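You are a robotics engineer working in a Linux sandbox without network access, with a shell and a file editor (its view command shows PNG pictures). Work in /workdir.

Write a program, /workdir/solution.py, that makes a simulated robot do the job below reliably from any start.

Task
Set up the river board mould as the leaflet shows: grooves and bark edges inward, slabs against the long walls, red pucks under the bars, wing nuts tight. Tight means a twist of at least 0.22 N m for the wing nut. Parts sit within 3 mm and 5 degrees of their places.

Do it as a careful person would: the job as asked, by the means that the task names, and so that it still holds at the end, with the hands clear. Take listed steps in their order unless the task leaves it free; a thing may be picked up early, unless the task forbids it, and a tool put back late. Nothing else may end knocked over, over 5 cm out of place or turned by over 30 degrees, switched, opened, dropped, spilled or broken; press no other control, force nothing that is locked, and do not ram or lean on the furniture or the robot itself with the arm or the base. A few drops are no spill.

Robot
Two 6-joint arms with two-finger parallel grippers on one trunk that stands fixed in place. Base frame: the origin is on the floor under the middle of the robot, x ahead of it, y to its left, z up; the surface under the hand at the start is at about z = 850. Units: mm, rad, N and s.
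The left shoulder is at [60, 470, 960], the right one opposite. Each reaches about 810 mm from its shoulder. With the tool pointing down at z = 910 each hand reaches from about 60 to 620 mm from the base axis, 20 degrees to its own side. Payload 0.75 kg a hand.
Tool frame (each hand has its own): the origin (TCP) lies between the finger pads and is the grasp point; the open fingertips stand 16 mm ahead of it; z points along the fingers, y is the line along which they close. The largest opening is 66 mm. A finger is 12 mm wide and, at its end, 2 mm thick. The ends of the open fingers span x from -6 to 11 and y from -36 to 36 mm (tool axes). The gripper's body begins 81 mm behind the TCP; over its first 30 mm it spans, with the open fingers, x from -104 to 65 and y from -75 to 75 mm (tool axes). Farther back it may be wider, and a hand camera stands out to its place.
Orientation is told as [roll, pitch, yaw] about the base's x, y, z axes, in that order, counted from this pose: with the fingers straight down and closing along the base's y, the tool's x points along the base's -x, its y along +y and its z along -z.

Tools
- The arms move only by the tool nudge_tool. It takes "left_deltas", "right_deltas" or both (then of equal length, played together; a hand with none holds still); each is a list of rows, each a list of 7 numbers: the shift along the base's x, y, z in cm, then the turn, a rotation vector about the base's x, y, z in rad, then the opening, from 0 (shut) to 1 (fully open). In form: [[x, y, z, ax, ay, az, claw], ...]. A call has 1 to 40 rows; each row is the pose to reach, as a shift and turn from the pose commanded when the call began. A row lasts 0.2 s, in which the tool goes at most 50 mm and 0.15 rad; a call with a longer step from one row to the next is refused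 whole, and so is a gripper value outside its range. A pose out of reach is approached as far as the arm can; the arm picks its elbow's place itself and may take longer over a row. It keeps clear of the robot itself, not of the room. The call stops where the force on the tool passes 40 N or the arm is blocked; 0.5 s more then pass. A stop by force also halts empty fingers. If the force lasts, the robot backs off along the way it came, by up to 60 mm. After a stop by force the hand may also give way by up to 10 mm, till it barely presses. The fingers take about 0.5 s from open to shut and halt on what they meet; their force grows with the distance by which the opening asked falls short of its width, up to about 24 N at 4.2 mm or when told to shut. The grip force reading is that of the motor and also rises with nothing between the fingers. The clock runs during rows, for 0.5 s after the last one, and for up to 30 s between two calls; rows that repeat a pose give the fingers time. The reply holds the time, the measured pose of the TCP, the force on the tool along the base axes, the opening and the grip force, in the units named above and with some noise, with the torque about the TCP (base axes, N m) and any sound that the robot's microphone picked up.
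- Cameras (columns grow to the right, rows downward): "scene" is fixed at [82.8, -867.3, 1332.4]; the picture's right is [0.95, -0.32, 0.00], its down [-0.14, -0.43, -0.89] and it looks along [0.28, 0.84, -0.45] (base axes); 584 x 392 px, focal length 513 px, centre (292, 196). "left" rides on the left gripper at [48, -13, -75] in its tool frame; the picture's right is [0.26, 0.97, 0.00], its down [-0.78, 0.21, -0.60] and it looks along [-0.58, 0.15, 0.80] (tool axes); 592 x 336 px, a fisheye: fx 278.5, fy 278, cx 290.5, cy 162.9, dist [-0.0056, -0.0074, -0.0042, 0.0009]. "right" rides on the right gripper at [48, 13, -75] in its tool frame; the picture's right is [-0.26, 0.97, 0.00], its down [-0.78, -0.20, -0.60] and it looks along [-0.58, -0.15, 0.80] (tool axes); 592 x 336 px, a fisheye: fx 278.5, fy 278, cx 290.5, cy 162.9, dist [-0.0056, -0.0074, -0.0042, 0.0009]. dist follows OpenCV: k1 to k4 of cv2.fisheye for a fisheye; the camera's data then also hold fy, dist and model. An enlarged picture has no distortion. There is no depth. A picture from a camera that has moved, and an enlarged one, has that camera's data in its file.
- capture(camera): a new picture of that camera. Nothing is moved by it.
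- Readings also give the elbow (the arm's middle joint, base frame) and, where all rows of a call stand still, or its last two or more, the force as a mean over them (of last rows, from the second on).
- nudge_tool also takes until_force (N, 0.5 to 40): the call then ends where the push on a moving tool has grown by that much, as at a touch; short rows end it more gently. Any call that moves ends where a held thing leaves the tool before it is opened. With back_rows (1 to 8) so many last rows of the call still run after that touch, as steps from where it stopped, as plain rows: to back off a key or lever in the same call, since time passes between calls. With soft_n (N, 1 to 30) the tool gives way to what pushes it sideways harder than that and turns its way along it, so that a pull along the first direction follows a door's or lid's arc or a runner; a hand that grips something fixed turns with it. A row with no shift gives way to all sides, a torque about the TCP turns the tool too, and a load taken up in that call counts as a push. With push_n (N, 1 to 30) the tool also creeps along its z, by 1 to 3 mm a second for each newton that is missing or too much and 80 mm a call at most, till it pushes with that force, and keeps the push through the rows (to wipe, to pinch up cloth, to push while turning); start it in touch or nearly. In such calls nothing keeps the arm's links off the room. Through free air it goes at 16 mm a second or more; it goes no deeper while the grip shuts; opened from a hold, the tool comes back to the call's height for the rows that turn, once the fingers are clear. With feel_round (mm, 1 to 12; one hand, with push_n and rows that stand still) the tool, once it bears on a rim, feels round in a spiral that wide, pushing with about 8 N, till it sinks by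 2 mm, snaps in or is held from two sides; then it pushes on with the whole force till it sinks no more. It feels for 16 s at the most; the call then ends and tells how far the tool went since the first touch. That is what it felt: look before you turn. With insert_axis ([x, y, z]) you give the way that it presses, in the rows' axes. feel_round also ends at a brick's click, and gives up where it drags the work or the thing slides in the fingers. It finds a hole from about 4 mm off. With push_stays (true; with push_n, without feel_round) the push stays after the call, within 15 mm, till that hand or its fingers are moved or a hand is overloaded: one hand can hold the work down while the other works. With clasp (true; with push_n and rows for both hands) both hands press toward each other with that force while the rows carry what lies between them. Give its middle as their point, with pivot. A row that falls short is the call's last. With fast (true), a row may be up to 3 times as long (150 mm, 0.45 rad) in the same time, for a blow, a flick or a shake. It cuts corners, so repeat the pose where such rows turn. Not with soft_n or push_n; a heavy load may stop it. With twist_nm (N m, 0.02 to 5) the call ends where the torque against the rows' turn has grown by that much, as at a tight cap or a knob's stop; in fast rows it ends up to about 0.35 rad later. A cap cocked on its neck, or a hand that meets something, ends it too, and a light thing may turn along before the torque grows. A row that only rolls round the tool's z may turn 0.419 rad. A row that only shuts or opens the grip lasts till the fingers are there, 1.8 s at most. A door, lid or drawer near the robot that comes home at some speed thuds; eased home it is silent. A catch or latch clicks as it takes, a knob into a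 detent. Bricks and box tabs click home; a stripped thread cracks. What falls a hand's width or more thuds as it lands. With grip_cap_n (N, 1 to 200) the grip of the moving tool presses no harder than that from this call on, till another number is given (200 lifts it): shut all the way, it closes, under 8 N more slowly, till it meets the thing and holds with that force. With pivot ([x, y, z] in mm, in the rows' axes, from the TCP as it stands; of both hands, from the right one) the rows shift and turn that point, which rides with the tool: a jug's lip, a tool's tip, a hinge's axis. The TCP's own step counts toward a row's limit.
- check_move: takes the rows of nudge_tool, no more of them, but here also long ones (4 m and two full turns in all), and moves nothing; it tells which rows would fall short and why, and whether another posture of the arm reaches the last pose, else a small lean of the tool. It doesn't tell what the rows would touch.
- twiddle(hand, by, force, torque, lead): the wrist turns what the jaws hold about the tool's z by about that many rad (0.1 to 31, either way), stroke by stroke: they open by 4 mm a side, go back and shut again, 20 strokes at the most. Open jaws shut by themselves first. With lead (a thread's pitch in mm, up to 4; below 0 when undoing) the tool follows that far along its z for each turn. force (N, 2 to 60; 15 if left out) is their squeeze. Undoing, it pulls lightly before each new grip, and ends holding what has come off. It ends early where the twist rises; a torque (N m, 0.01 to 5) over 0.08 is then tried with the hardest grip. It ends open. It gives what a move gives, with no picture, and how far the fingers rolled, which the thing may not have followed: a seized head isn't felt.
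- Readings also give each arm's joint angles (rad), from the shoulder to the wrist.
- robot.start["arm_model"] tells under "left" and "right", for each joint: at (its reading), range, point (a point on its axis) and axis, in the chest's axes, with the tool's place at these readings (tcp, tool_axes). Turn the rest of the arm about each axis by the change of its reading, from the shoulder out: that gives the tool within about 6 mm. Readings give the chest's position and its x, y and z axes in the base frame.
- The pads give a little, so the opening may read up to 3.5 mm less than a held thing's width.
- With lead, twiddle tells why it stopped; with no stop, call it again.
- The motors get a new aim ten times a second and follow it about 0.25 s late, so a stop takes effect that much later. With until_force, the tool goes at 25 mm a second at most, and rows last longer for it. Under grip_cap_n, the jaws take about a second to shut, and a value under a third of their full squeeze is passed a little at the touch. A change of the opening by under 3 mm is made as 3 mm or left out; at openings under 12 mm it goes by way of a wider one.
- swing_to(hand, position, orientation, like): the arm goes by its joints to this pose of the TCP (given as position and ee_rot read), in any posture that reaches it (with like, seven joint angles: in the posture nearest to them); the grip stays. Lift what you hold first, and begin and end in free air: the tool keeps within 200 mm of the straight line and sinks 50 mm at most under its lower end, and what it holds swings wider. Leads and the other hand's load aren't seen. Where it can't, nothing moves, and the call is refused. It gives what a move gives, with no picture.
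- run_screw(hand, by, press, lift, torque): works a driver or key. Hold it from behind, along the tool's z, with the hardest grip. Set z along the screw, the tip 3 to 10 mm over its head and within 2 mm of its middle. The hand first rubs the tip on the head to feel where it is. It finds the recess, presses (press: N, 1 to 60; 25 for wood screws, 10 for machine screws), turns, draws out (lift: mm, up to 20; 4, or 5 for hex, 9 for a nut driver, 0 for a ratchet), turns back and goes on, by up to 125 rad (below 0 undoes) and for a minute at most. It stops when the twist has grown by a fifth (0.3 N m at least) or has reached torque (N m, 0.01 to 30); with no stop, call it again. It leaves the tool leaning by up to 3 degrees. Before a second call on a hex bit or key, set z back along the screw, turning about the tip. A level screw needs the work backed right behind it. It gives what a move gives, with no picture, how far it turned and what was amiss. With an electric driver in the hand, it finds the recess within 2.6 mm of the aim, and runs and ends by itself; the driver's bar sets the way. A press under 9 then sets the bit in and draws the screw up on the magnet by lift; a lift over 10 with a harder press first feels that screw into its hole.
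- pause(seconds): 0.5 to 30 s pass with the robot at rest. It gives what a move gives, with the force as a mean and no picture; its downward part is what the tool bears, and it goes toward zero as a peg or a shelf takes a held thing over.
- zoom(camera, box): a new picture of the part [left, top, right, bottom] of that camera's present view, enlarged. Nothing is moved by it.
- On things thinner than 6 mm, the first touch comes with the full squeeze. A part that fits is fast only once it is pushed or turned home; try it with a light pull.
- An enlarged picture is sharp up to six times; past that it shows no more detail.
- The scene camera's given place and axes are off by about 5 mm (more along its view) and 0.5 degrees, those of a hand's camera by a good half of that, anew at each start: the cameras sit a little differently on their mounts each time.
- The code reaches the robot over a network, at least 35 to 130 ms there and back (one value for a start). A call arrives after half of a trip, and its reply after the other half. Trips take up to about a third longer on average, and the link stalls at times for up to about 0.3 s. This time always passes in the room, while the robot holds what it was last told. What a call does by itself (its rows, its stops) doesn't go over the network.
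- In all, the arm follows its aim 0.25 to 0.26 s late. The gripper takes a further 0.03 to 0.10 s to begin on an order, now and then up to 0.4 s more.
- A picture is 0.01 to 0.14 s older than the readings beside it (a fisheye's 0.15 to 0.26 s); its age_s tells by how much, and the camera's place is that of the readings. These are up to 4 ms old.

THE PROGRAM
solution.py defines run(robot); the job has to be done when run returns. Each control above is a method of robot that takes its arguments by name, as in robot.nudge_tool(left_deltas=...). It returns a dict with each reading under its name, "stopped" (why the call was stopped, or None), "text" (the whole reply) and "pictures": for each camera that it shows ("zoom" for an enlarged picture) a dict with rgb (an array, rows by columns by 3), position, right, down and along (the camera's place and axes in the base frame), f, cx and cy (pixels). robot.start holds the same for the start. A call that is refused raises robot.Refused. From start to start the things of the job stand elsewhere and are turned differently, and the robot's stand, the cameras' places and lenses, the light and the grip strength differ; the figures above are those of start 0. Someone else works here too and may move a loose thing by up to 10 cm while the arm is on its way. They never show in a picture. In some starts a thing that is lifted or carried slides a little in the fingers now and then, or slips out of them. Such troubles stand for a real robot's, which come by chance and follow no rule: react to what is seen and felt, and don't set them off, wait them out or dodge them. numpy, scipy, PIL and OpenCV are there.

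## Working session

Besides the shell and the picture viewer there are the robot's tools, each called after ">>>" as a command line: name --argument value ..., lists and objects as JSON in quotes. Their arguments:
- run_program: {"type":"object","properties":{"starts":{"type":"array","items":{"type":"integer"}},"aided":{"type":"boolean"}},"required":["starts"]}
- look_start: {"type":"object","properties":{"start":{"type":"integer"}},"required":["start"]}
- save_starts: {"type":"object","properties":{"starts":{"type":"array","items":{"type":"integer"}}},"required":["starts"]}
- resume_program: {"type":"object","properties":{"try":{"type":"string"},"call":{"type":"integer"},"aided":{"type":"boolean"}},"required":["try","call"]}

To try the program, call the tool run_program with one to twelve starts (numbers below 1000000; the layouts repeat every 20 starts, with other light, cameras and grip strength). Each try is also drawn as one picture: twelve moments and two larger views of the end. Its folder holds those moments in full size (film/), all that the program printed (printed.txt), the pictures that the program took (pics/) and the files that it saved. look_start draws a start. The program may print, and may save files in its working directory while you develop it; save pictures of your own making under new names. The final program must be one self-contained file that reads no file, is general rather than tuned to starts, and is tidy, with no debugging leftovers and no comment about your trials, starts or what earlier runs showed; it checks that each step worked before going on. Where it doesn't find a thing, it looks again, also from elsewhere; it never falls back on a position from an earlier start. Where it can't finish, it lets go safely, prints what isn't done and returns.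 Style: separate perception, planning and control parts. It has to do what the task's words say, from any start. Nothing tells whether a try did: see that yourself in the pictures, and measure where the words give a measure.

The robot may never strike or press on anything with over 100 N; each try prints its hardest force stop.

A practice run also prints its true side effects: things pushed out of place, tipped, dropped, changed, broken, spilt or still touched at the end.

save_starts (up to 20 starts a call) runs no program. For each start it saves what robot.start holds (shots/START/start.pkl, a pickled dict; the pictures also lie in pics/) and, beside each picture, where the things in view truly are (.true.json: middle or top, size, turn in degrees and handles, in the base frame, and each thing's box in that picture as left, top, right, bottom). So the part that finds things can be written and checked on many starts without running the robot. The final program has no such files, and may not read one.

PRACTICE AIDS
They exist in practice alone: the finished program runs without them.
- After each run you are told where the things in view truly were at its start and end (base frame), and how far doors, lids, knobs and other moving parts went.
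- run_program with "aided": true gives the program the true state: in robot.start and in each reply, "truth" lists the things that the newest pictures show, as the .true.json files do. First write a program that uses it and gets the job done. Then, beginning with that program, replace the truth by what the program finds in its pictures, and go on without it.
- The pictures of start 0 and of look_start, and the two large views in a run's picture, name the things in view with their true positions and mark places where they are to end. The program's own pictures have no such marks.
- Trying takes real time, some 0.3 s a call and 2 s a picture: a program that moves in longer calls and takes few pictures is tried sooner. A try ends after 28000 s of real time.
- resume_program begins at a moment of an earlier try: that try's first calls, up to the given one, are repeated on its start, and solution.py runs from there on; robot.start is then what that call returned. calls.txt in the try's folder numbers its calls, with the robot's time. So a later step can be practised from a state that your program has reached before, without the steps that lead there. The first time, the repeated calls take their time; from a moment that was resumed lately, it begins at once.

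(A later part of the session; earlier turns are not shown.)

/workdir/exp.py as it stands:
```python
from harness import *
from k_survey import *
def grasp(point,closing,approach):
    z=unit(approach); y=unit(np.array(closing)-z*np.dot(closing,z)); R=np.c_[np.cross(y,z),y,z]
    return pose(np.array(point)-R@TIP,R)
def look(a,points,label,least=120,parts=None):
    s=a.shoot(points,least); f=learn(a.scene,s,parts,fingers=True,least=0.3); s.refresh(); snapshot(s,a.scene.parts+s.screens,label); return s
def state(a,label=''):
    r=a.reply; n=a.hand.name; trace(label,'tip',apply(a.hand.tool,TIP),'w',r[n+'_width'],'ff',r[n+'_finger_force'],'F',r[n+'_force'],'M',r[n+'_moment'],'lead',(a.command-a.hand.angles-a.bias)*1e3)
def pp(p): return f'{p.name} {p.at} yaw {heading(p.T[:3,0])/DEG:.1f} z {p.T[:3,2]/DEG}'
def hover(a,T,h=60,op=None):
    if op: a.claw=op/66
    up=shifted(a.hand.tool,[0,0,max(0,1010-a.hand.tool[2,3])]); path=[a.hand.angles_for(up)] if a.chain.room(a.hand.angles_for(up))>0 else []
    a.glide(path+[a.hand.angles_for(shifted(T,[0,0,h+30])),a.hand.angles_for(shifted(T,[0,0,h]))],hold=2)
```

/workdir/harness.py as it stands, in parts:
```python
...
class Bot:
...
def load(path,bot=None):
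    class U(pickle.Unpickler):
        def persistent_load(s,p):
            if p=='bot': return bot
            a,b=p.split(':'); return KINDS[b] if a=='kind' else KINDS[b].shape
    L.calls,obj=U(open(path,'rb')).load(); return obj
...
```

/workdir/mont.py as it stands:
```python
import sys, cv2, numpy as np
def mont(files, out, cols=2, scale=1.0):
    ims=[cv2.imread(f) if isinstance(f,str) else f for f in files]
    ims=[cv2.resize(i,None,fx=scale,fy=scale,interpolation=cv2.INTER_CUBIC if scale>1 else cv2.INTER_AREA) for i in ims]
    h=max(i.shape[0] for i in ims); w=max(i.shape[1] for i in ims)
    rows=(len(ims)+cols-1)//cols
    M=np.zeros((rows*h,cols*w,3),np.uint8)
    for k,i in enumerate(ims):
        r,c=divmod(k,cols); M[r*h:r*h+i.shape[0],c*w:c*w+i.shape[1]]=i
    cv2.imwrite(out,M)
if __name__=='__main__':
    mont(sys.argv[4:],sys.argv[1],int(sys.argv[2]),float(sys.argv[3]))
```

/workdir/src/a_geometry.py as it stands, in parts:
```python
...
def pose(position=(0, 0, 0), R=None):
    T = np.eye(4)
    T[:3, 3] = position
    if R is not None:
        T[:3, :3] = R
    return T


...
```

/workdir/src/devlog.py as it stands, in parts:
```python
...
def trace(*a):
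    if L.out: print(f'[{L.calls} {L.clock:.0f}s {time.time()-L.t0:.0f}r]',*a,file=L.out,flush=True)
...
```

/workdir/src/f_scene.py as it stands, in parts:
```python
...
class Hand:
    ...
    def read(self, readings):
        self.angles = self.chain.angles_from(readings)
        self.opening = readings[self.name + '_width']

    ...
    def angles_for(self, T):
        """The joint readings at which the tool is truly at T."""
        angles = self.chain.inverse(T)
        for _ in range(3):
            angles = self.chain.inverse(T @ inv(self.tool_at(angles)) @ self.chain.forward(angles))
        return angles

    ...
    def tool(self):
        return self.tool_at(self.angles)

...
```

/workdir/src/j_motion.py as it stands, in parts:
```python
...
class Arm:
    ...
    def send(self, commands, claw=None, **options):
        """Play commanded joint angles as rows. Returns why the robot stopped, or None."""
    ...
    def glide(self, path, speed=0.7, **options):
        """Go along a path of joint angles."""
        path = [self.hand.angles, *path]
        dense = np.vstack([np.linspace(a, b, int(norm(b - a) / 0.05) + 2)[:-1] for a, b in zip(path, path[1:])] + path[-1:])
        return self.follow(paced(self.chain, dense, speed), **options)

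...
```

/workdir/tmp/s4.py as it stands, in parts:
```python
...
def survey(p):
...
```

```bash
cd /workdir; cut -c1-220 runs/013_start0/log.txt; ls runs/013_start0/snap;  rm tmp/a.png; python3 mont.py tmp/a.png 5 0.53 runs/013_start0/snap/*
```

```text
[43 83s 4r]    learn right 0.83 439 [-0.4  0.2 -0.5 -0.   0.   0. ]
[43 83s 4r] washer [ 269.41 -361.37  870.01] yaw -0.9 z [-0.  -0.  57.3]
[44 85s 5r]       home 0 [2.5  0.66 1.39] [-0.22 -0.19 -0.34]
[45 86s 6r]          step [  0.     0.     0.    -3.13 -11.62   7.3 ] [  0.83  -0.18   1.71  -6.99 -14.74  15.56]
[45 86s 6r]       home 1 [-0.21  0.42  1.8 ] [-0.26  0.63  0.27]
[46 86s 7r]    learn right 0.81 297 [-0.5  0.   0.2 -0.  -0.   0. ]
[46 86s 7r] washer [ 269.35 -361.39  869.98] yaw -0.1 z [ 0.  -0.  57.3]
[47 88s 8r]       home 0 [1.65 1.08 0.13] [ 0.23 -0.43 -0.07]
[48 90s 8r]          step [ 0.    0.    0.    1.28 -9.02  0.37] [-0.32  1.76 -0.32  1.25 -8.9  -1.08]
[48 90s 8r]       home 1 [0.03 0.12 0.51] [-0.02 -0.07 -0.07]
[48 90s 8r] down tip [ 269.32 -361.51  867.47] w 36.1 ff 0.0 F [-0.5, -0.7, 2.9] M [-0.1, 0.16, 0.02] lead [-1.41 15.24  5.    2.5  -5.   -1.54]
[49 91s 10r] shut tip [ 269.75 -360.86  867.17] w 23.2 ff 24.0 F [1.4, 1.3, 5.8] M [-0.12, 0.19, 0.01] lead [-1.22 14.9   4.1  -0.04 -0.05  1.08]
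[50 91s 11r]    learn right 0.76 232 [-0.   0.1 -0.1 -0.   0.   0. ]
[52 93s 16r]    learn right 0.81 382 [ 0.   0.1 -0.1 -0.   0.1  0. ]
[52 93s 16r] lifted tip [ 270.39 -360.67  908.36] w 23.2 ff 24.1 F [0.5, 0.1, -4.1] M [0.04, -0.16, -0.01] lead [  3.36 -16.73  -5.15   2.27   6.55   2.84]
[52 93s 16r] grip [ 3.26 -0.11 13.16] [ -0.26  -0.75 -57.29]
[54 98s 21r]    learn right 0.91 160 [ 0. -0.  0.  0. -0.  0.]
[55 100s 23r]       home 0 [-0.27  0.42 -0.38] [-0. -0. -0.]
[56 100s 24r] lower 3 tip [335.76 -30.46 879.78] w 23.2 ff 23.8 F [-0.4, -2.0, 6.3] M [-0.12, 0.16, -0.04] lead [ 3.79 16.19  8.15 -2.06 -5.28  3.75]
[56 100s 24r] washer [336.27 -30.7  882.5 ] yaw -4.4 z [-0.84 -0.58 57.29]
[57 102s 27r] lower 1.5 tip [336.35 -29.04 879.85] w 23.2 ff 23.8 F [1.7, 3.3, 0.3] M [-0.11, -0.02, 0.0] lead [  3.02 -17.56  13.11  -0.92  -4.98   2.88]
[57 102s 27r] washer [336.85 -29.3  882.57] yaw -4.4 z [-1.12 -0.92 57.28]
[58 103s 29r] lower 0 tip [336.6  -28.51 879.86] w 23.2 ff 24.0 F [5.3, 6.6, 4.2] M [-0.22, 0.16, 0.0] lead [  3.42 -14.3   12.46  -1.13  -2.79   4.34]
[58 103s 29r] washer [337.08 -28.8  882.58] yaw -4.4 z [-1.49 -1.52 57.26]
[59 104s 31r] lower -1.5 tip [336.58 -28.19 880.06] w 23.2 ff 24.2 F [4.3, 5.5, 6.7] M [-0.27, 0.18, 0.03] lead [  2.89 -10.54  11.54  -0.92  -2.05   4.21]
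[59 104s 31r] washer [337.03 -28.51 882.78] yaw -4.4 z [-1.98 -2.29 57.22]
[60 105s 34r] open tip [336.66 -26.46 880.39] w 33.8 ff 0.1 F [5.4, 7.8, 4.0] M [-0.19, 0.12, 0.0] lead [ 1.35 -8.82  9.42 -1.08  7.15  2.13]
[62 107s 37r]    learn right 0.86 190 [ 0.  0.  0.  0. -0. -0.]
[62 107s 37r] washer [335.72 -27.83 881.88] yaw -4.1 z [ 0.27 -2.61 57.24]
[63 116s 41r]       home 0 [ 1.56 -1.69 -4.29] [-0.67 -0.99  0.21]
[64 117s 42r]          step [  4.39   1.22  12.29 -21.04 -12.93   4.26] [  3.66   1.51   1.7  -24.52  -7.36   1.31]
[64 117s 42r]       home 1 [-1.83 -0.78 -2.97] [-0.13  0.31 -0.16]
[65 118s 43r]          step [ 0.74 -0.29 10.59  3.48 -5.57  2.95] [  2.08   0.67  19.14  -0.07 -12.34   3.71]
[65 118s 43r]       home 2 [0.44 0.82 3.  ] [ 0.24  0.09 -0.07]
[66 119s 44r]          step [-1.34 -0.96 -8.55  3.55  6.77 -0.77] [ -1.94  -0.11 -21.23   7.23  24.9    3.48]
[66 119s 44r]       home 3 [ 0.72  0.21 -3.33] [ 0.19 -0.37  0.31]
[67 120s 44r]          step [  0.6   -0.84  12.68  -3.68 -18.13  -4.25] [ -0.91  -0.83  28.01  -2.28 -36.47  -8.17]
[67 120s 44r]       home 4 [-0.3   0.46  4.53] [-0.19  0.02 -0.12]
[68 121s 45r]          step [  1.51  -0.01 -15.33  -1.4   18.34   3.92] [  1.13  -0.48 -11.5   -5.27  20.8    2.8 ]
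[68 121s 45r]       home 5 [-0.06  1.85  0.86] [ 0.4   0.01 -0.08]
[69 122s 46r]          step [ 0.    0.    0.    4.78 -7.08  0.55] [ 0.27 -0.31 -2.23  3.61 -4.94  9.14]
[69 122s 46r]       home 6 [-0.15 -0.08  0.07] [-0.07  0.06  0.46]
[70 122s 47r]    learn right 0.85 186 [-0.2  0.3  0.1  0.   0.  -0. ]
[71 124s 48r]       home 0 [-1.   -0.8  -2.47] [-0.67  0.07 -0.18]
[72 125s 49r]          step [0.   0.   0.   1.93 5.55 2.68] [-0.63  4.6   1.08  5.21  6.27  2.03]
[72 125s 49r]       home 1 [0.73 0.46 0.22] [-0.25 -0.55  0.03]
[73 126s 49r]          step [ 0.    0.    0.   -1.76 -3.61 -0.2 ] [-0.62  1.56 -0.41 -2.8  -0.35  0.03]
[73 126s 49r]       home 2 [-0.08  0.89  0.91] [-0.13 -0.44  0.03]
[74 127s 50r]          step [ 0.    0.    0.    2.58 -3.29 -1.11] [ 0.15  0.92 -1.16 -0.61  0.34  0.1 ]
[74 127s 50r]       home 3 [-0.22  0.77  1.05] [-0.11 -0.41  0.02]
[75 128s 50r]          step [ 0.    0.    0.    2.84 -2.46 -0.99] [-0.51  0.23 -0.19  4.59 -7.24 -1.93]
[75 128s 50r]       home 4 [-0.48 -0.95  1.13] [-0.59 -0.41  0.  ]
[76 129s 51r]          step [ 0.    0.    0.   -0.48  4.89  0.13] [0.09 0.12 0.48 0.05 0.6  0.03]
[76 129s 51r]       home 5 [-0.29 -0.75  1.33] [-0.54 -0.45 -0.  ]
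[77 130s 52r]          step [ 0.    0.    0.   -0.76  3.64  0.22] [-0.06  0.11  0.02  0.13 15.94  0.04]
[77 130s 52r]       home 6 [1.56 2.15 1.32] [ 0.24 -0.95 -0.  ]
[78 131s 52r] lower 2 tip [337.87 -26.9  882.85] w 33.8 ff 0.1 F [1.7, 0.6, 1.9] M [-0.1, 0.15, 0.0] lead [ 3.75 13.95  5.93 -3.66  3.36  3.38]
[79 132s 53r] lower 0.5 tip [337.57 -27.37 881.64] w 33.8 ff 0.1 F [1.2, 0.9, 2.0] M [-0.11, 0.05, 0.0] lead [ 1.67 17.63  5.55  1.42 10.96  3.56]
[80 133s 53r] lower -1 tip [337.42 -27.65 881.33] w 33.8 ff 0.0 F [0.4, 1.1, 2.5] M [-0.12, 0.05, 0.0] lead [-3.28 19.12  6.98  6.4   7.1   4.57]
[81 134s 56r] shut tip [337.79 -27.71 881.74] w 0.0 ff 19.5 F [0.2, -0.7, 6.2] M [-0.07, 0.05, 0.02] lead [-2.71 19.9   7.    6.71  7.47 -0.27]
[82 134s 57r]    learn right 0.11 96 [0. 0. 0. 0. 0. 0.]
[84 136s 61r]    learn right 0.1 106 [ 0.  0.  0. -0.  0.  0.]
[84 136s 61r] lifted tip [335.74 -28.36 899.35] w 0.0 ff 19.0 F [0.8, -0.4, -2.4] M [0.1, -0.09, 0.08] lead [ -2.67 -12.67 -13.73  -0.86  10.06   2.69]
[84 136s 61r] grip [ 4.34  0.2  16.87] [  0.32  -0.23 -57.29] washer [335.28 -28.69 898.48] yaw -4.0 z [-0.32 -1.09 57.28]
[88 142s 66r]    learn right 0.82 186 [ 0. -0.  0. -0. -0. -0.]
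[88 142s 66r] washer [335.02 -27.24 882.33] yaw 1.5 z [ 0.23  0.5  57.29]
[89 146s 68r]       home 0 [ 1.15 -2.47 -1.82] [-0.11 -0.26 -0.36]
[90 147s 69r]          step [  0.     0.     0.   -14.4    7.45  11.63] [-0.03 -4.29  7.4  -9.75 -0.99  6.64]
[90 147s 69r]       home 1 [ 0.77 -0.05 -1.56] [ 0.2   0.01 -0.21]
[91 148s 71r]          step [ 0.    0.    0.   -4.39 -1.72  5.27] [ 0.22 -0.55  0.02 -7.04  0.33  5.34]
[91 148s 71r]       home 2 [-0.08  0.51 -1.84] [ 0.33  0.24 -0.08]
[92 149s 72r]          step [ 0.    0.    0.    2.07 -1.94  0.68] [-0.21 -0.87  1.4   1.94 -4.18  0.09]
[92 149s 72r]       home 3 [-0.14  0.   -2.09] [ 0.1   0.26 -0.03]
[93 149s 73r]    learn right 0.9 189 [ 0.2  0.5  0.2  0.1 -0.  -0. ]
[94 151s 76r]       home 0 [-0.11 -0.24 -5.42] [-0.73  0.18  0.31]
[95 152s 78r]          step [ 0.88 12.96 -4.73 -3.    4.24 -3.67] [ 0.6   8.95 -1.68 -4.3   2.14 -0.26]
[95 152s 78r]       home 1 [-0.14  0.4  -1.19] [-0.15  0.09  0.17]
[96 153s 80r] lower 2 tip [336.6  -24.67 881.76] w 33.8 ff 0.1 F [-2.5, -7.5, 1.5] M [0.05, 0.05, -0.02] lead [ 0.88 10.89 -3.    5.29 -7.81 -2.89]
[97 154s 82r] lower 0.5 tip [336.68 -24.33 881.94] w 33.8 ff 0.4 F [2.6, 5.5, 0.4] M [-0.02, 0.05, -0.04] lead [ -4.31 -20.83   8.89   5.11 -10.13   0.84]
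[98 155s 85r] lower -1 tip [336.65 -24.49 881.89] w 34.2 ff 0.2 F [3.4, 6.2, 0.4] M [-0.22, 0.05, -0.08] lead [ -4.21 -17.97   9.26   5.15 -12.54   5.46]
[99 157s 88r] shut tip [336.97 -24.2  881.88] w 22.0 ff 23.9 F [2.9, 5.2, 2.3] M [-0.15, 0.09, -0.01] lead [ -3.81 -17.78   8.19   4.6   -8.91   6.45]
[100 157s 89r]    learn right 0.64 158 [ 0.1 -0.  -0.   0.   0.  -0. ]
[102 159s 94r]    learn right 0.82 156 [-0. -0. -0.  0.  0. -0.]
[102 159s 94r] lifted tip [335.19 -28.62 895.06] w 22.0 ff 24.0 F [-0.3, -0.7, -3.7] M [0.14, -0.12, 0.0] lead [ -0.77 -13.6  -11.93  -1.15  10.09   4.3 ]
[102 159s 94r] grip [ 5.6   0.14 16.65] [-21.11   0.66 -53.26] washer [334.26 -29.8  893.87] yaw -1.6 z [ 0.86  2.8  57.22]
[106 164s 104r]    learn right 0.87 185 [ 0.  0. -0. -0.  0.  0.]
[106 164s 104r] washer [333.72 -24.37 881.17] yaw -4.3 z [ 1.52  1.35 57.26]
[106 164s 105r] CHECKPOINT w call 106
0043_hover.jpg
0046_near.jpg
0050_shut.jpg
0052_lifted.jpg
0054_over_plate.jpg
0062_put.jpg
0070_again.jpg
0082_flat_shut.jpg
0084_flat_lifted.jpg
0088_put.jpg
0093_again.jpg
0100_flat_shut.jpg
0102_flat_lifted.jpg
0106_put.jpg
```

View /workdir/tmp/a.png

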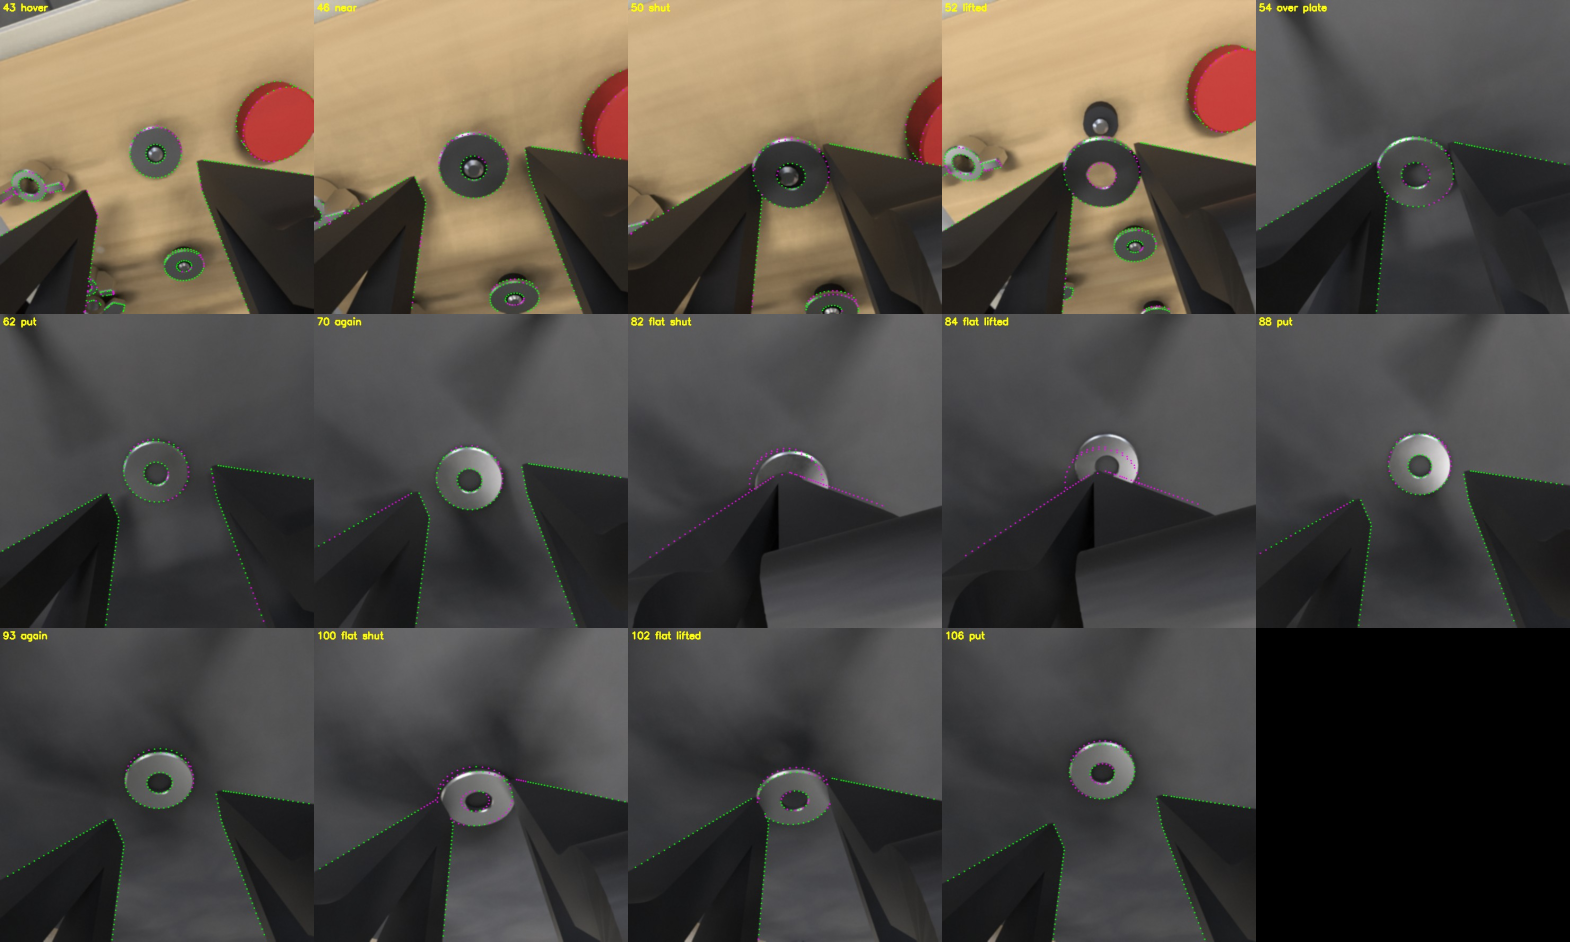

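```bash
cd /workdir; ls runs/00[6-9]*/ | head -60; cat tmp/m1.py | head -40; cat runs/009_start0/solution.py 2>/dev/null | head -40; sed -n 1,12p runs/009_start0/printed.txt | cut -c1-200
```

```text
runs/006_start0/:
calls.txt
film
film.png
log.pkl
pics
printed.txt
solution.py

runs/007_start0/:
calls.txt
film
film.png
log.pkl
pics
printed.txt
solution.py

runs/007_start1/:
calls.txt
film
film.png
log.pkl
pics
printed.txt
solution.py

runs/008_start0/:
calls.txt
film
film.png
pics
printed.txt
solution.py

runs/008_start1/:
calls.txt
film
film.png
pics
printed.txt
solution.py

runs/009_start0/:
calls.txt
film
film.png
pics
printed.txt
solution.py
sysid.pkl
import pickle,numpy as np
st,log=pickle.load(open('runs/004_start17/log.pkl','rb'))
Z=[l[2]['pictures']['zoom'] for l in log if l[0]=='zoom']
def hit(p,u,v,z):
    d=p['right']*(u-p['cx'])/p['f']+p['down']*(v-p['cy'])/p['f']+p['along']
    return (p['position']+d*(z-p['position'][2])/d[2]).round(1)
print('holes',hit(Z[1],117,95,902),hit(Z[1],489,192,902),hit(Z[1],523,63,902))
for z in (945,950,955):
  print('studs',hit(Z[1],79,184,z),hit(Z[1],471,288,z),hit(Z[3],1683-1184,235,z),hit(Z[4],364,938-592,z))
print('feet',hit(Z[1],76,249,874),hit(Z[1],447,348,874),hit(Z[3],1686-1184,279,874))
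print('corner',hit(Z[2],714-592,367,874),hit(Z[3],1465-1184,260,874))
print('wall corners',hit(Z[2],789-592,92,902),hit(Z[2],778-592,143,902),hit(Z[2],710-592,113,902),hit(Z[2],758-592,125,902),hit(Z[2],755-592,137,902))
print('barhole',hit(Z[2],847-592,360,878),hit(Z[5],847-592,590-592,878),hit(Z[5],756-592,988-592,878))
import sys,os,time
sys.path.insert(0,'/workdir'); sys.path.insert(0,'/workdir/src')
from dev import Dev
from e_arm import *
import pickle
def run(robot):
    d=Dev(robot); h='right'; ch=Chain(robot.start,h); out=[]
    d.move('left',[330,420,1080])
    def ik(T,q):
        for _ in range(20): q=q+np.linalg.solve(ch.jacobian(q),step_between(ch.forward(q)[0],T))
        return q
    def rd(): return np.array(d.last[h+'_joint angles'])[JOINTS]
    def rows(tag,qs):
        T0=pose(*d.cmd[h]); Ts=[ch.forward(q)[0] for q in qs]
        r=d.call('nudge_tool',**{h+'_deltas':[[*map(float,step_between(T0,T)*[.1,.1,.1,1,1,1]),1.0] for T in Ts]})
        d.cmd[h]=(Ts[-1][:3,3],Ts[-1][:3,:3]); out.append((tag,np.array(qs),rd(),ik(pose_from_readings(r,h),rd()),r['clock'],np.r_[r[h+'_force'],r[h+'_moment']]))
    rng=np.random.default_rng(1)
    for P,R in (([420,-90,1010.],rot_z(0.3)@rot([0,-0.2,0])@TOOL_DOWN),([300,-300,960.],TOOL_DOWN)):
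        d.move(h,P,R); q0=ik(pose(P,R),rd())
        for a in list(np.arange(0,0.031,0.003))+list(np.arange(0.027,-0.031,-0.003))+list(np.arange(-0.027,0.001,0.003)): rows('tri',[q0+a])
        for k in range(3):
            rows('step',[q0+0.04*(-1)**k]); rows('step',[q0])
            for t in range(3): rows('hold',[q0]*(1+4*t))
        for rep,n,A in ((1,10,0.018),(2,8,0.018),(1,20,0.018)):
            for k in range(4):
                rows("off",[q0+0.03*rng.choice([-1,1],6),q0])
                rows(f'deg{rep}_{n}',[q0+A*(1-i/n)*(-1)**i for i in range(n+1) for _ in range(rep)])
        pickle.dump(out,open('sysid.pkl','wb'))
```

```bash
cd /workdir; python3 - <<'E'
import pickle,numpy as np
np.set_printoptions(precision=1,suppress=True,linewidth=200)
o=pickle.load(open('runs/009_start0/sysid.pkl','rb'))
n=len(o)//2; q0=o[0][1][-1]
for t,qs,rd,q,c,F in o[:n]:
    if t in('off',): continue
    print(t,round((qs[-1]-q0)[0]*1e3),'pos',(q-q0)*1e3,'lead',(qs[-1]-q)*1e3)
E
```

```text
tri 0 pos [  0.6 -18.   23.2   4.8   1.3  -3.6] lead [ -0.6  18.  -23.2  -4.8  -1.3   3.6]
tri 3 pos [  0.5 -13.4  20.4   9.5   2.4  -1.2] lead [  2.5  16.4 -17.4  -6.5   0.6   4.2]
tri 6 pos [  0.3 -12.8  23.7  10.3  -4.4  -2.1] lead [  5.7  18.8 -17.7  -4.3  10.4   8.1]
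tri 9 pos [ 1.9 -6.  24.2 16.2  2.3 -0.7] lead [  7.1  15.  -15.2  -7.2   6.7   9.7]
tri 12 pos [ 6.1  0.2 23.  15.9  7.1  1.9] lead [  5.9  11.8 -11.   -3.9   4.9  10.1]
tri 15 pos [10.4 -0.2 29.8 17.1  4.6  8.5] lead [  4.6  15.2 -14.8  -2.1  10.4   6.5]
tri 18 pos [12.6  1.5 30.  23.3 12.9 10. ] lead [  5.4  16.5 -12.   -5.3   5.1   8. ]
tri 21 pos [17.4  1.9 35.  23.7 13.3 15.1] lead [  3.6  19.1 -14.   -2.7   7.7   5.9]
tri 24 pos [20.4  3.6 41.4 25.6 14.6 18.4] lead [  3.6  20.4 -17.4  -1.6   9.4   5.6]
tri 27 pos [21.8  9.2 46.  30.9 12.9 19.7] lead [  5.2  17.8 -19.   -3.9  14.1   7.3]
tri 30 pos [23.6 12.5 43.9 35.5 19.5 22.9] lead [  6.4  17.5 -13.9  -5.5  10.5   7.1]
tri 27 pos [24.3 15.2 45.9 34.4 20.3 22. ] lead [  2.7  11.8 -18.9  -7.4   6.7   5. ]
tri 24 pos [24.  15.9 44.1 32.  15.8 22.1] lead [  0.    8.1 -20.1  -8.    8.2   1.9]
tri 21 pos [23.8 16.1 43.  27.7 17.1 20.5] lead [ -2.8   4.9 -22.   -6.7   3.9   0.5]
tri 18 pos [18.4 15.5 43.1 27.  12.  17.2] lead [ -0.4   2.5 -25.1  -9.    6.    0.8]
tri 15 pos [12.9 16.7 35.3 26.8 15.1 11.3] lead [  2.1  -1.7 -20.3 -11.8  -0.1   3.7]
tri 12 pos [12.4 16.6 25.4 20.2 12.7 11.1] lead [ -0.4  -4.6 -13.4  -8.2  -0.7   0.9]
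tri 9 pos [ 9.5 14.1 22.5 19.4 10.3  7.8] lead [ -0.5  -5.1 -13.5 -10.4  -1.3   1.2]
tri 6 pos [ 9.4 14.6 21.3 10.5  5.9  7. ] lead [ -3.4  -8.6 -15.3  -4.5   0.1  -1. ]
tri 3 pos [ 2.5 15.4 19.3 10.6  3.4  0.1] lead [  0.5 -12.4 -16.3  -7.6  -0.4   2.9]
tri 0 pos [ 1.6 13.7 20.5  6.2  1.9 -1.1] lead [ -1.6 -13.7 -20.5  -6.2  -1.9   1.1]
tri -3 pos [-2.  13.6 14.6  7.5  1.2 -5.3] lead [ -1.  -16.6 -17.6 -10.5  -4.2   2.3]
tri -6 pos [-5.4 13.1  8.8  6.1  0.  -9. ] lead [ -0.6 -19.1 -14.8 -12.1  -6.    3. ]
tri -9 pos [-5.8 13.9  7.2 -2.2 -7.  -8.1] lead [ -3.2 -22.9 -16.2  -6.8  -2.   -0.9]
tri -12 pos [-11.3  12.7   3.3  -0.9  -9.7 -14.1] lead [ -0.7 -24.7 -15.3 -11.1  -2.3   2.1]
tri -15 pos [-13.5  11.8  -0.5  -8.9 -13.1 -15.4] lead [ -1.5 -26.8 -14.5  -6.1  -1.9   0.4]
tri -18 pos [-17.1   9.1  -1.1  -9.2 -17.8 -19.2] lead [ -0.9 -27.1 -16.9  -8.8  -0.2   1.2]
tri -21 pos [-20.9   4.2  -7.1 -11.2 -22.  -23.8] lead [ -0.1 -25.2 -13.9  -9.8   1.    2.8]
tri -24 pos [-23.5   1.7  -6.3 -15.4 -23.7 -27.7] lead [ -0.5 -25.7 -17.7  -8.6  -0.3   3.7]
tri -27 pos [-24.1  -3.7  -5.7 -22.1 -32.4 -27.6] lead [ -2.9 -23.3 -21.3  -4.9   5.4   0.6]
tri -30 pos [-30.8  -3.7 -18.2 -19.9 -28.1 -36.1] lead [  0.8 -26.3 -11.8 -10.1  -1.9   6.1]
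tri -27 pos [-30.4  -5.5 -13.  -20.8 -36.7 -35.1] lead [  3.4 -21.5 -14.   -6.2   9.7   8.1]
tri -24 pos [-30.2  -5.3 -13.4 -16.7 -35.3 -35.7] lead [  6.2 -18.7 -10.6  -7.3  11.3  11.7]
tri -21 pos [-28.6  -5.8  -7.1 -16.4 -35.6 -33.5] lead [  7.6 -15.2 -13.9  -4.6  14.6  12.5]
tri -18 pos [-23.7  -5.3  -5.  -15.3 -31.9 -28.6] lead [  5.7 -12.7 -13.   -2.7  13.9  10.6]
tri -15 pos [-21.4  -7.1   5.1  -7.1 -33.4 -27.9] lead [  6.4  -7.9 -20.1  -7.9  18.4  12.9]
tri -12 pos [-17.8  -5.9   8.8  -7.2 -30.1 -22.8] lead [  5.8  -6.1 -20.8  -4.8  18.1  10.8]
tri -9 pos [-15.4  -5.1   7.1  -1.9 -13.8 -21.5] lead [  6.4  -3.9 -16.1  -7.1   4.8  12.5]
tri -6 pos [ -9.5  -5.9   8.4  -2.7 -16.1 -13.6] lead [  3.5  -0.1 -14.4  -3.3  10.1   7.6]
tri -3 pos [ -9.1  -3.6  13.6   1.7 -12.3 -13. ] lead [  6.1   0.6 -16.6  -4.7   9.3  10. ]
tri 0 pos [ -6.1  -6.1  19.    5.7 -12.8  -9.5] lead [  6.1   6.1 -19.   -5.7  12.8   9.5]
step 40 pos [37.  14.1 64.5 39.7 22.3 35. ] lead [  3.   25.9 -24.5   0.3  17.7   5. ]
step 0 pos [-2.6 15.8 32.7 11.7  5.3 -3.9] lead [  2.6 -15.8 -32.7 -11.7  -5.3   3.9]
hold 0 pos [-3.4 14.8 26.5  9.7  3.1 -5. ] lead [  3.4 -14.8 -26.5  -9.7  -3.1   5. ]
hold 0 pos [-3.7 13.  26.4  9.4  0.5 -5.4] lead [  3.7 -13.  -26.4  -9.4  -0.5   5.4]
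hold 0 pos [-4.5 12.3 25.6  9.6 -1.7 -6.2] lead [  4.5 -12.3 -25.6  -9.6   1.7   6.2]
step -40 pos [-43.5 -16.8 -21.3 -24.1 -29.  -46.7] lead [  3.5 -23.2 -18.7 -15.9 -11.    6.7]
step 0 pos [ -7.  -14.1   4.6   3.1 -12.3 -10.4] lead [ 7.  14.1 -4.6 -3.1 12.3 10.4]
hold 0 pos [ -7.2 -14.3  11.1   5.3 -12.9 -10.2] lead [  7.2  14.3 -11.1  -5.3  12.9  10.2]
hold 0 pos [ -7.4 -14.4  14.    6.4 -14.  -10.3] lead [  7.4  14.4 -14.   -6.4  14.   10.3]
hold 0 pos [ -6.6 -12.1  12.2   6.4 -11.  -11.4] lead [  6.6  12.1 -12.2  -6.4  11.   11.4]
step 40 pos [31.2 21.9 45.4 44.2 31.6 25.9] lead [ 8.8 18.1 -5.4 -4.2  8.4 14.1]
step 0 pos [-4.2 19.5  9.1 13.5  7.6 -8.4] lead [  4.2 -19.5  -9.1 -13.5  -7.6   8.4]
hold 0 pos [ -6.8  19.9   6.   10.6   6.1 -12.7] lead [  6.8 -19.9  -6.  -10.6  -6.1  12.7]
hold 0 pos [ -6.1  20.3   3.6   9.5   6.5 -12.1] lead [  6.1 -20.3  -3.6  -9.5  -6.5  12.1]
hold 0 pos [ -6.3  18.3   4.7   9.2   3.  -12.3] lead [  6.3 -18.3  -4.7  -9.2  -3.   12.3]
deg1_10 0 pos [-1.1 18.  15.9  6.8 -6.5 -7.7] lead [  1.1 -18.  -15.9  -6.8   6.5   7.7]
deg1_10 0 pos [ -3.6  15.9  24.1   8.6 -14.9  -5.9] lead [  3.6 -15.9 -24.1  -8.6  14.9   5.9]
deg1_10 0 pos [-1.2 11.8 18.2  4.6 -9.5 -5.8] lead [  1.2 -11.8 -18.2  -4.6   9.5   5.8]
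deg1_10 0 pos [ -1.5   4.2  23.5   5.3 -13.5  -5.4] lead [  1.5  -4.2 -23.5  -5.3  13.5   5.4]
deg2_8 0 pos [ -1.   -3.6  26.5   5.4 -11.   -1.5] lead [  1.    3.6 -26.5  -5.4  11.    1.5]
deg2_8 0 pos [ -3.8   0.9  28.    7.2 -15.8  -6.9] lead [  3.8  -0.9 -28.   -7.2  15.8   6.9]
deg2_8 0 pos [-0.1 -0.3 13.7  4.6 -6.9 -2.4] lead [  0.1   0.3 -13.7  -4.6   6.9   2.4]
deg2_8 0 pos [-3.7 -2.  20.   7.6 -7.4 -4.9] lead [  3.7   2.  -20.   -7.6   7.4   4.9]
deg1_20 0 pos [-3.8  1.  17.3  7.9 -8.  -7. ] lead [  3.8  -1.  -17.3  -7.9   8.    7. ]
deg1_20 0 pos [-0.9  1.5 22.8  5.7 -9.1 -4.3] lead [  0.9  -1.5 -22.8  -5.7   9.1   4.3]
deg1_20 0 pos [ -2.4   6.   19.3   5.9 -11.4  -3.7] lead [  2.4  -6.  -19.3  -5.9  11.4   3.7]
deg1_20 0 pos [ -4.3   6.6  28.6   8.  -12.1  -9. ] lead [  4.3  -6.6 -28.6  -8.   12.1   9. ]
```

```bash
cd /workdir; cat > solution.py <<'E'
import sys; sys.path.insert(0,'/workdir')
from exp import *
def run(robot):
    robot=Bot(robot); sv=load('/workdir/runs/012_start0/survey.ck',robot); sc=sv.scene; a=sv.arms[1]; h=a.hand
    for hand,arm in zip(sc.hands,sv.arms): hand.read(robot.start)
    T=pose((330,-60,1000),TOOL_DOWN); a.glide([h.angles_for(T)],hold=2); q0=h.angles.copy(); p0=h.tool[:3,3]
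    def rep(tag,r): 
        h.read(r); trace(tag,(h.angles-q0)*1e3,h.tool[:3,3]-p0,r['right_force'])
    for i in range(8): rep('pause',robot.pause(seconds=0.5))
    for i in range(3): rep('pause3',robot.pause(seconds=3))
    z=[0,0,0,0,0,0,1.0]
    for i in range(8): rep('zero1',robot.nudge_tool(right_deltas=[z]))
    for i in range(4): rep('zero10',robot.nudge_tool(right_deltas=[z]*10))
    for i in range(4): rep('left',robot.nudge_tool(left_deltas=[[0,0,(-1)**i,0,0,0,1.0]]*2))
    for i in range(8): rep('tiny',robot.nudge_tool(right_deltas=[[0,0,0.001*(-1)**i,0,0,0,1.0]]))
    for i in range(8): rep('updown',robot.nudge_tool(right_deltas=[[0,0,0.5,0,0,0,1.0],[0,0,1,0,0,0,1.0],[0,0,0.5,0,0,0,1.0],z,z]))
    for i in range(4): rep('pause',robot.pause(seconds=0.5))
    trace(robot.last['text'])
E
```

```text
(no output)
```

>>> resume_program --try "012_start0" --call 41

```text
start 0: the program ran to its end; ended at 149 s after 48 calls; force stops 0; side effects: none; picture: runs/014_start0/film.png
truly, at the start (base frame, mm): long mould wall middle [527.0, 10.0, 882.0], turned -96.0 degrees; end wall middle [379.0, 487.0, 882.0], turned -62.0 degrees; clamp bar middle [390.0, -199.0, 870.0], turned -96.0 degrees; long mould wall middle [586.0, 4.0, 882.0], turned 84.0 degrees; end wall middle [566.0, 546.0, 876.0], turned -59.0 degrees; clamp bar middle [384.0, -259.0, 870.0], turned -96.0 degrees; walnut slab middle [455.0, 250.0, 874.0], turned 174.0 degrees; ash slab middle [465.0, 341.0, 874.0], turned 174.0 degrees; pressure puck middle [283.0, -309.0, 869.0], turned -96.0 degrees; wide washer middle [278.0, -361.0, 871.0], turned -96.0 degrees; pressure puck middle [353.0, -316.0, 869.0], turned -96.0 degrees; wide washer middle [347.0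, -368.0, 871.0], turned -96.0 degrees; pressure puck middle [433.0, -328.0, 869.0], turned 84.0 degrees; wide washer middle [417.0, -375.0, 871.0], turned -96.0 degrees; pressure puck middle [546.0, -366.0, 869.0], turned -24.0 degrees; wide washer middle [487.0, -383.0, 871.0], turned -96.0 degrees
truly, at the end (base frame, mm): long mould wall middle [527.0, 10.0, 882.0], turned -96.0 degrees; end wall middle [379.0, 487.0, 882.0], turned -62.0 degrees; clamp bar middle [390.0, -199.0, 870.0], turned -96.0 degrees; long mould wall middle [586.0, 4.0, 882.0], turned 84.0 degrees; end wall middle [566.0, 546.0, 876.0], turned -59.0 degrees; clamp bar middle [384.0, -259.0, 870.0], turned -96.0 degrees; walnut slab middle [455.0, 250.0, 874.0], turned 174.0 degrees; ash slab middle [465.0, 341.0, 874.0], turned 174.0 degrees; pressure puck middle [283.0, -309.0, 869.0], turned -96.0 degrees; wide washer middle [278.0, -361.0, 871.0], turned -96.0 degrees; pressure puck middle [353.0, -316.0, 869.0], turned -96.0 degrees; wide washer middle [347.0, -368.0, 871.0], turned -96.0 degrees; pressure puck middle [433.0, -328.0, 869.0], turned 84.0 degrees; wide washer middle [417.0, -375.0, 871.0], turned -96.0 degrees; pressure puck middle [546.0, -366.0, 869.0], turned -24.0 degrees; wide washer middle [487.0, -383.0, 871.0], turned -96.0 degrees
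```

```bash
cd /workdir; cut -c1-150 runs/014_start0/log.txt | head -56
```

```text
[43 86s 4r] pause [ 0.24 -0.31 -0.02 -0.37 -1.57  0.4 ] [0.13 0.28 0.15] [-3.4, -6.6, -1.2]
[44 87s 5r] pause [ 0.41  0.23 -1.3  -0.31 -1.13  0.45] [0.15 0.5  0.27] [-2.7, -6.2, 0.1]
[45 88s 5r] pause [ 0.53  0.65 -2.12 -0.1  -1.15  0.49] [0.17 0.72 0.31] [-2.6, -4.9, -0.6]
[46 89s 6r] pause [ 0.74  1.2  -3.44 -0.58 -0.98  0.55] [0.3  0.94 0.43] [-2.5, -5.0, 0.1]
[47 90s 7r] pause [ 0.94  1.66 -4.17 -0.51 -1.59  0.61] [0.36 1.24 0.42] [-2.7, -4.6, -0.6]
[48 91s 8r] pause [ 1.11  1.86 -4.48 -0.45 -1.85  0.67] [0.35 1.4  0.42] [-1.8, -3.3, -0.5]
[49 92s 8r] pause [ 1.14  2.25 -5.25 -0.29 -2.18  0.01] [0.43 1.63 0.45] [-2.1, -4.5, 0.0]
[50 93s 9r] pause [ 1.53  2.35 -5.4  -0.68 -2.31  0.15] [0.37 1.74 0.45] [-1.0, -3.0, -0.3]
[51 97s 11r] pause3 [ 2.09  2.55 -5.25 -1.03 -3.73  0.33] [0.34 2.07 0.3 ] [-1.3, -3.5, 0.3]
[52 100s 13r] pause3 [ 2.68  3.66 -6.25 -2.15 -3.53  0.55] [0.39 2.28 0.06] [0.0, -1.6, -0.3]
[53 104s 15r] pause3 [ 2.85  4.55 -6.91 -2.1  -3.59  0.61] [ 0.4   2.47 -0.18] [-1.0, -2.3, 0.0]
[54 105s 16r] zero1 [ 2.36  4.64 -7.05 -2.27 -3.71  0.45] [ 0.66  2.37 -0.18] [-1.4, -1.6, -0.6]
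[55 106s 16r] zero1 [ 2.45  4.74 -7.2  -2.25 -3.84  0.48] [ 0.66  2.45 -0.18] [-0.7, -2.3, 0.1]
[56 107s 17r] zero1 [ 2.45  4.88 -7.13 -2.24 -3.9   0.48] [ 0.66  2.45 -0.27] [-0.7, -1.5, 0.5]
[57 107s 17r] zero1 [ 2.45  4.88 -7.13 -2.24 -3.9   0.48] [ 0.66  2.45 -0.27] [-1.2, -2.1, 0.6]
[58 108s 18r] zero1 [ 2.53  5.12 -7.22 -2.21 -4.09  0.51] [ 0.65  2.53 -0.36] [-1.5, -2.5, 1.0]
[59 109s 19r] zero1 [ 2.53  5.26 -7.15 -2.21 -4.15  0.51] [ 0.65  2.53 -0.45] [-1.7, -2.2, 0.2]
[60 110s 19r] zero1 [ 2.53  5.26 -7.15 -2.21 -4.15  0.51] [ 0.65  2.53 -0.45] [-1.4, -0.9, 0.1]
[61 111s 20r] zero1 [ 2.53  5.81 -7.57 -2.22 -3.88  0.51] [ 0.68  2.57 -0.59] [-0.5, -0.4, -0.1]
[62 113s 22r] zero10 [ 3.08  6.42 -7.57 -2.36 -3.85  0.7 ] [ 0.48  2.71 -0.89] [0.4, -0.6, 0.3]
[63 116s 24r] zero10 [ 3.21  6.78 -7.27 -2.3  -3.95  0.75] [ 0.4   2.72 -1.15] [-0.7, -0.2, 0.1]
[64 119s 26r] zero10 [ 3.08  6.79 -6.55 -1.89 -4.93  0.38] [ 0.4   2.77 -1.38] [0.6, -0.9, 1.2]
[65 121s 27r] zero10 [ 3.57  7.13 -5.91 -2.24 -4.87  0.56] [ 0.19  2.74 -1.73] [0.3, -0.2, -0.1]
[66 122s 28r] left [ 3.57  7.13 -5.91 -2.24 -4.87  0.56] [ 0.19  2.74 -1.73] [-0.5, -0.3, -0.7]
[67 123s 29r] left [ 3.57  7.27 -5.84 -2.24 -4.93  0.56] [ 0.19  2.74 -1.82] [-0.1, -0.6, 0.1]
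[68 124s 30r] left [ 3.68  7.93 -6.35 -2.54 -4.36  0.6 ] [ 0.2   2.75 -1.99] [-0.3, -0.5, 0.6]
[69 125s 31r] left [ 3.68  7.93 -6.35 -2.54 -4.36  0.6 ] [ 0.2   2.75 -1.99] [0.0, -0.8, 0.7]
[70 126s 31r] tiny [ 3.81  8.01 -6.19 -2.49 -4.34  0.65] [ 0.12  2.76 -2.07] [0.6, -0.9, -0.1]
[71 127s 32r] tiny [ 3.81  8.01 -6.19 -2.49 -4.34  0.65] [ 0.12  2.76 -2.07] [-0.5, -0.8, 0.6]
[72 128s 32r] tiny [ 3.81  8.15 -6.12 -2.49 -4.4   0.65] [ 0.12  2.76 -2.16] [0.1, -1.4, 0.6]
[73 128s 33r] tiny [ 3.81  8.15 -6.12 -2.49 -4.4   0.65] [ 0.12  2.76 -2.16] [-0.4, -0.2, -0.1]
[74 129s 34r] tiny [ 3.81  8.29 -6.05 -2.49 -4.46  0.65] [ 0.12  2.76 -2.25] [0.4, -0.1, 0.1]
[75 130s 35r] tiny [ 3.81  8.29 -6.05 -2.49 -4.46  0.65] [ 0.12  2.76 -2.25] [-0.5, -0.2, 0.1]
[76 131s 35r] tiny [ 3.63  8.65 -6.33 -2.56 -4.82  0.59] [ 0.28  2.82 -2.35] [-1.1, -1.1, -0.2]
[77 132s 36r] tiny [ 3.63  8.65 -6.33 -2.56 -4.82  0.59] [ 0.28  2.82 -2.35] [0.7, -0.8, 0.1]
[78 133s 37r] updown [  3.86   8.43 -10.63  -2.49   0.05   0.63] [ 0.14  2.83 -0.95] [2.9, 3.3, 3.4]
[79 135s 38r] updown [ 4.13  8.58 -8.8  -2.59 -2.97  2.08] [ 0.16  3.08 -1.58] [2.4, 2.7, 3.1]
[80 137s 39r] updown [ 4.28  8.63 -9.25 -2.22 -3.59  4.12] [ 0.15  3.34 -1.47] [1.5, 3.3, 2.6]
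[81 138s 41r] updown [ 4.1   8.38 -6.63 -2.23 -1.26  4.08] [-0.32  2.43 -2.11] [3.3, 4.2, 2.3]
[82 140s 42r] updown [ 4.46  8.34 -9.12 -2.49 -1.42  4.18] [-0.13  2.97 -1.36] [1.5, 3.2, 3.8]
[83 142s 43r] updown [  4.51   8.47 -10.1   -2.47   0.26   4.19] [-0.22  2.87 -1.13] [2.1, 5.3, 3.1]
[84 143s 44r] updown [ 4.27  8.13 -1.86 -3.31 -3.24  3.53] [-0.53  1.82 -3.4 ] [2.7, 4.2, 2.5]
[85 145s 45r] updown [ 4.08  8.27 -0.79 -3.18 -4.38  4.13] [-0.48  1.79 -3.79] [1.8, 4.2, 2.7]
[86 146s 46r] pause [ 4.12  8.3  -0.07 -2.34 -5.05  4.14] [-0.65  1.87 -4.02] [2.5, 4.5, 2.7]
[87 147s 47r] pause [ 4.04  8.34  0.16 -2.36 -4.98  4.12] [-0.64  1.8  -4.11] [2.1, 4.3, 1.6]
[88 148s 48r] pause [ 3.95  8.04  1.35 -2.4  -5.61  4.1 ] [-0.67  1.65 -4.32] [1.8, 2.6, 1.7]
[89 149s 49r] pause [ 3.87  8.08  1.58 -2.43 -5.54  4.07] [-0.67  1.58 -4.4 ] [2.4, 3.7, 1.2]
[89 149s 49r] clock: 149.2
left_position: [254.2, 478.4, 1105.8]
left_ee_rot: [-0.026, -0.019, -0.003]
left_force: [0.6, -0.7, 0.7]
left_mean force: [0.78, 0.05, 0.51]
left_moment: [0.01, 0.04, 0.0]
left_width: 66.1
left_finger_force: 0.1
left_joint angles: [-0.072, -0.541, 0.0, 1.918, 0.028, 1.747, -0.07]
```

```bash
cd /workdir; cat > solution.py <<'E'
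import sys; sys.path.insert(0,'/workdir')
from exp import *
def run(robot):
    robot=Bot(robot); sv=load('/workdir/runs/012_start0/survey.ck',robot); sc=sv.scene; a=sv.arms[1]; h=a.hand
    for hand,arm in zip(sc.hands,sv.arms): hand.read(robot.start)
    T=pose((330,-60,1000),TOOL_DOWN); a.glide([h.angles_for(T)],hold=2); robot.pause(seconds=20); q0=a.command.copy(); out=[]
    for j,d,n in ((4,1,26),(4,4,10),(3,1,16),(2,1,20),(0,1,14)):
        res=[]
        for k in list(range(1,n+1))+list(range(n-1,-1,-1)):
            q=q0.copy(); q[j]+=k*d*1e-3; a.send([q]); res.append((h.angles-q0)*1e3)
        res=np.array(res); trace('joint',j,'step',d,' '.join(f'{v:.1f}' for v in res[:,j])); trace('   others ptp',np.ptp(res,axis=0))
    for rows in (1,4):
      res=[]
      for k in range(12):
        q=q0.copy(); q[4]+=0.02*(k%2); a.send(list(np.linspace(a.command,q,rows+1)[1:])+[q]); res.append((h.angles-q0)*1e3)
      res=np.array(res); trace('square',rows,' '.join(f'{v:.1f}' for v in res[:,4])); trace('   others ptp',np.ptp(res,axis=0))
E
```

```text
(no output)
```

>>> resume_program --try "012_start0" --call 41

```text
start 0: the program ran to its end; ended at 280 s after 198 calls; force stops 0; side effects: none; picture: runs/015_start0/film.png
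truly, at the start (base frame, mm): long mould wall middle [527.0, 10.0, 882.0], turned -96.0 degrees; end wall middle [379.0, 487.0, 882.0], turned -62.0 degrees; clamp bar middle [390.0, -199.0, 870.0], turned -96.0 degrees; long mould wall middle [586.0, 4.0, 882.0], turned 84.0 degrees; end wall middle [566.0, 546.0, 876.0], turned -59.0 degrees; clamp bar middle [384.0, -259.0, 870.0], turned -96.0 degrees; walnut slab middle [455.0, 250.0, 874.0], turned 174.0 degrees; ash slab middle [465.0, 341.0, 874.0], turned 174.0 degrees; pressure puck middle [283.0, -309.0, 869.0], turned -96.0 degrees; wide washer middle [278.0, -361.0, 871.0], turned -96.0 degrees; pressure puck middle [353.0, -316.0, 869.0], turned -96.0 degrees; wide washer middle [347.0, -368.0, 871.0], turned -96.0 degrees; pressure puck middle [433.0, -328.0, 869.0], turned 84.0 degrees; wide washer middle [417.0, -375.0, 871.0], turned -96.0 degrees; pressure puck middle [546.0, -366.0, 869.0], turned -24.0 degrees; wide washer middle [487.0, -383.0, 871.0], turned -96.0 degrees
truly, at the end (base frame, mm): long mould wall middle [527.0, 10.0, 882.0], turned -96.0 degrees; end wall middle [379.0, 487.0, 882.0], turned -62.0 degrees; clamp bar middle [390.0, -199.0, 870.0], turned -96.0 degrees; long mould wall middle [586.0, 4.0, 882.0], turned 84.0 degrees; end wall middle [566.0, 546.0, 876.0], turned -59.0 degrees; clamp bar middle [384.0, -259.0, 870.0], turned -96.0 degrees; walnut slab middle [455.0, 250.0, 874.0], turned 174.0 degrees; ash slab middle [465.0, 341.0, 874.0], turned 174.0 degrees; pressure puck middle [283.0, -309.0, 869.0], turned -96.0 degrees; wide washer middle [278.0, -361.0, 871.0], turned -96.0 degrees; pressure puck middle [353.0, -316.0, 869.0], turned -96.0 degrees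; wide washer middle [347.0, -368.0, 871.0], turned -96.0 degrees; pressure puck middle [433.0, -328.0, 869.0], turned 84.0 degrees; wide washer middle [417.0, -375.0, 871.0], turned -96.0 degrees; pressure puck middle [546.0, -366.0, 869.0], turned -24.0 degrees; wide washer middle [487.0, -383.0, 871.0], turned -96.0 degrees
```

```bash
cd /workdir; cat runs/015_start0/log.txt
```

```text
[95 148s 41r] joint 4 step 1 -6.8 -6.8 -7.9 -8.0 -8.3 -7.5 -6.5 -6.1 -6.0 -6.0 -6.0 -4.5 -4.4 -4.1 -4.3 -4.1 -4.1 -4.1 -3.9 -2.6 12.1 11.9 12.0 12.0 11.3 11.3 11.3 11.3 11.2 11.2 11.7 11.7 11.2 10.9 9.8 9.9 9.5 10.1 9.9 10.1 -1.5 -2.4 -2.6 -3.2 -2.9 -2.6 -2.6 -3.2 -2.4 -2.4 -2.6 -3.8
[95 148s 41r]    others ptp [ 1.56  2.04 12.44  2.79 20.43  1.03]
[115 165s 52r] joint 4 step 4 -5.8 -2.7 -2.1 -2.7 9.3 9.3 9.5 9.3 26.4 26.9 26.8 26.8 19.7 19.7 15.1 11.6 3.0 2.7 -9.5 -9.3
[115 165s 52r]    others ptp [ 0.5   1.09  4.97  2.2  36.41  0.43]
[147 191s 67r] joint 3 step 1 -1.3 -1.2 -1.2 -1.2 1.5 2.0 1.9 2.0 2.0 2.0 7.0 7.1 7.1 7.1 7.1 10.6 10.6 10.5 10.6 10.9 10.8 10.9 10.4 10.4 10.4 10.4 10.4 10.3 0.5 0.9 0.6 0.5
[147 191s 67r]    others ptp [ 0.94  0.77  2.75 12.14  4.86  0.43]
[187 224s 86r] joint 2 step 1 21.2 21.2 21.5 21.6 21.1 22.4 22.6 22.8 22.8 26.5 28.2 28.5 29.6 36.8 37.2 38.2 38.1 45.3 45.5 45.6 45.7 46.6 46.6 45.3 42.3 42.0 36.9 34.9 32.0 31.2 31.6 30.8 26.2 26.4 26.5 26.2 26.1 25.0 22.8 21.7
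[187 224s 86r]    others ptp [ 1.26  1.29 25.5   4.02 10.36  0.6 ]
[215 247s 98r] joint 0 step 1 1.8 2.9 4.4 4.6 5.4 6.6 7.0 8.2 9.4 9.5 10.8 14.0 14.0 14.9 15.0 15.1 15.0 15.0 15.0 14.8 13.3 11.2 8.5 8.4 5.5 4.4 3.5 2.4
[215 247s 98r]    others ptp [13.34  1.72  7.09  2.26  7.09  7.33]
[227 260s 105r] square 1 -4.0 -0.6 -1.2 4.4 -4.2 -2.7 -5.7 -2.1 -3.9 9.8 -6.4 2.4
[227 260s 105r]    others ptp [ 1.26  0.79  9.58  2.51 16.14  2.59]
[239 280s 116r] square 4 -5.4 -0.7 -6.4 -0.8 -4.0 0.7 -6.8 11.4 -2.5 9.3 -4.1 9.8
[239 280s 116r]    others ptp [ 0.44  1.04  5.23  3.28 18.26  0.59]
```

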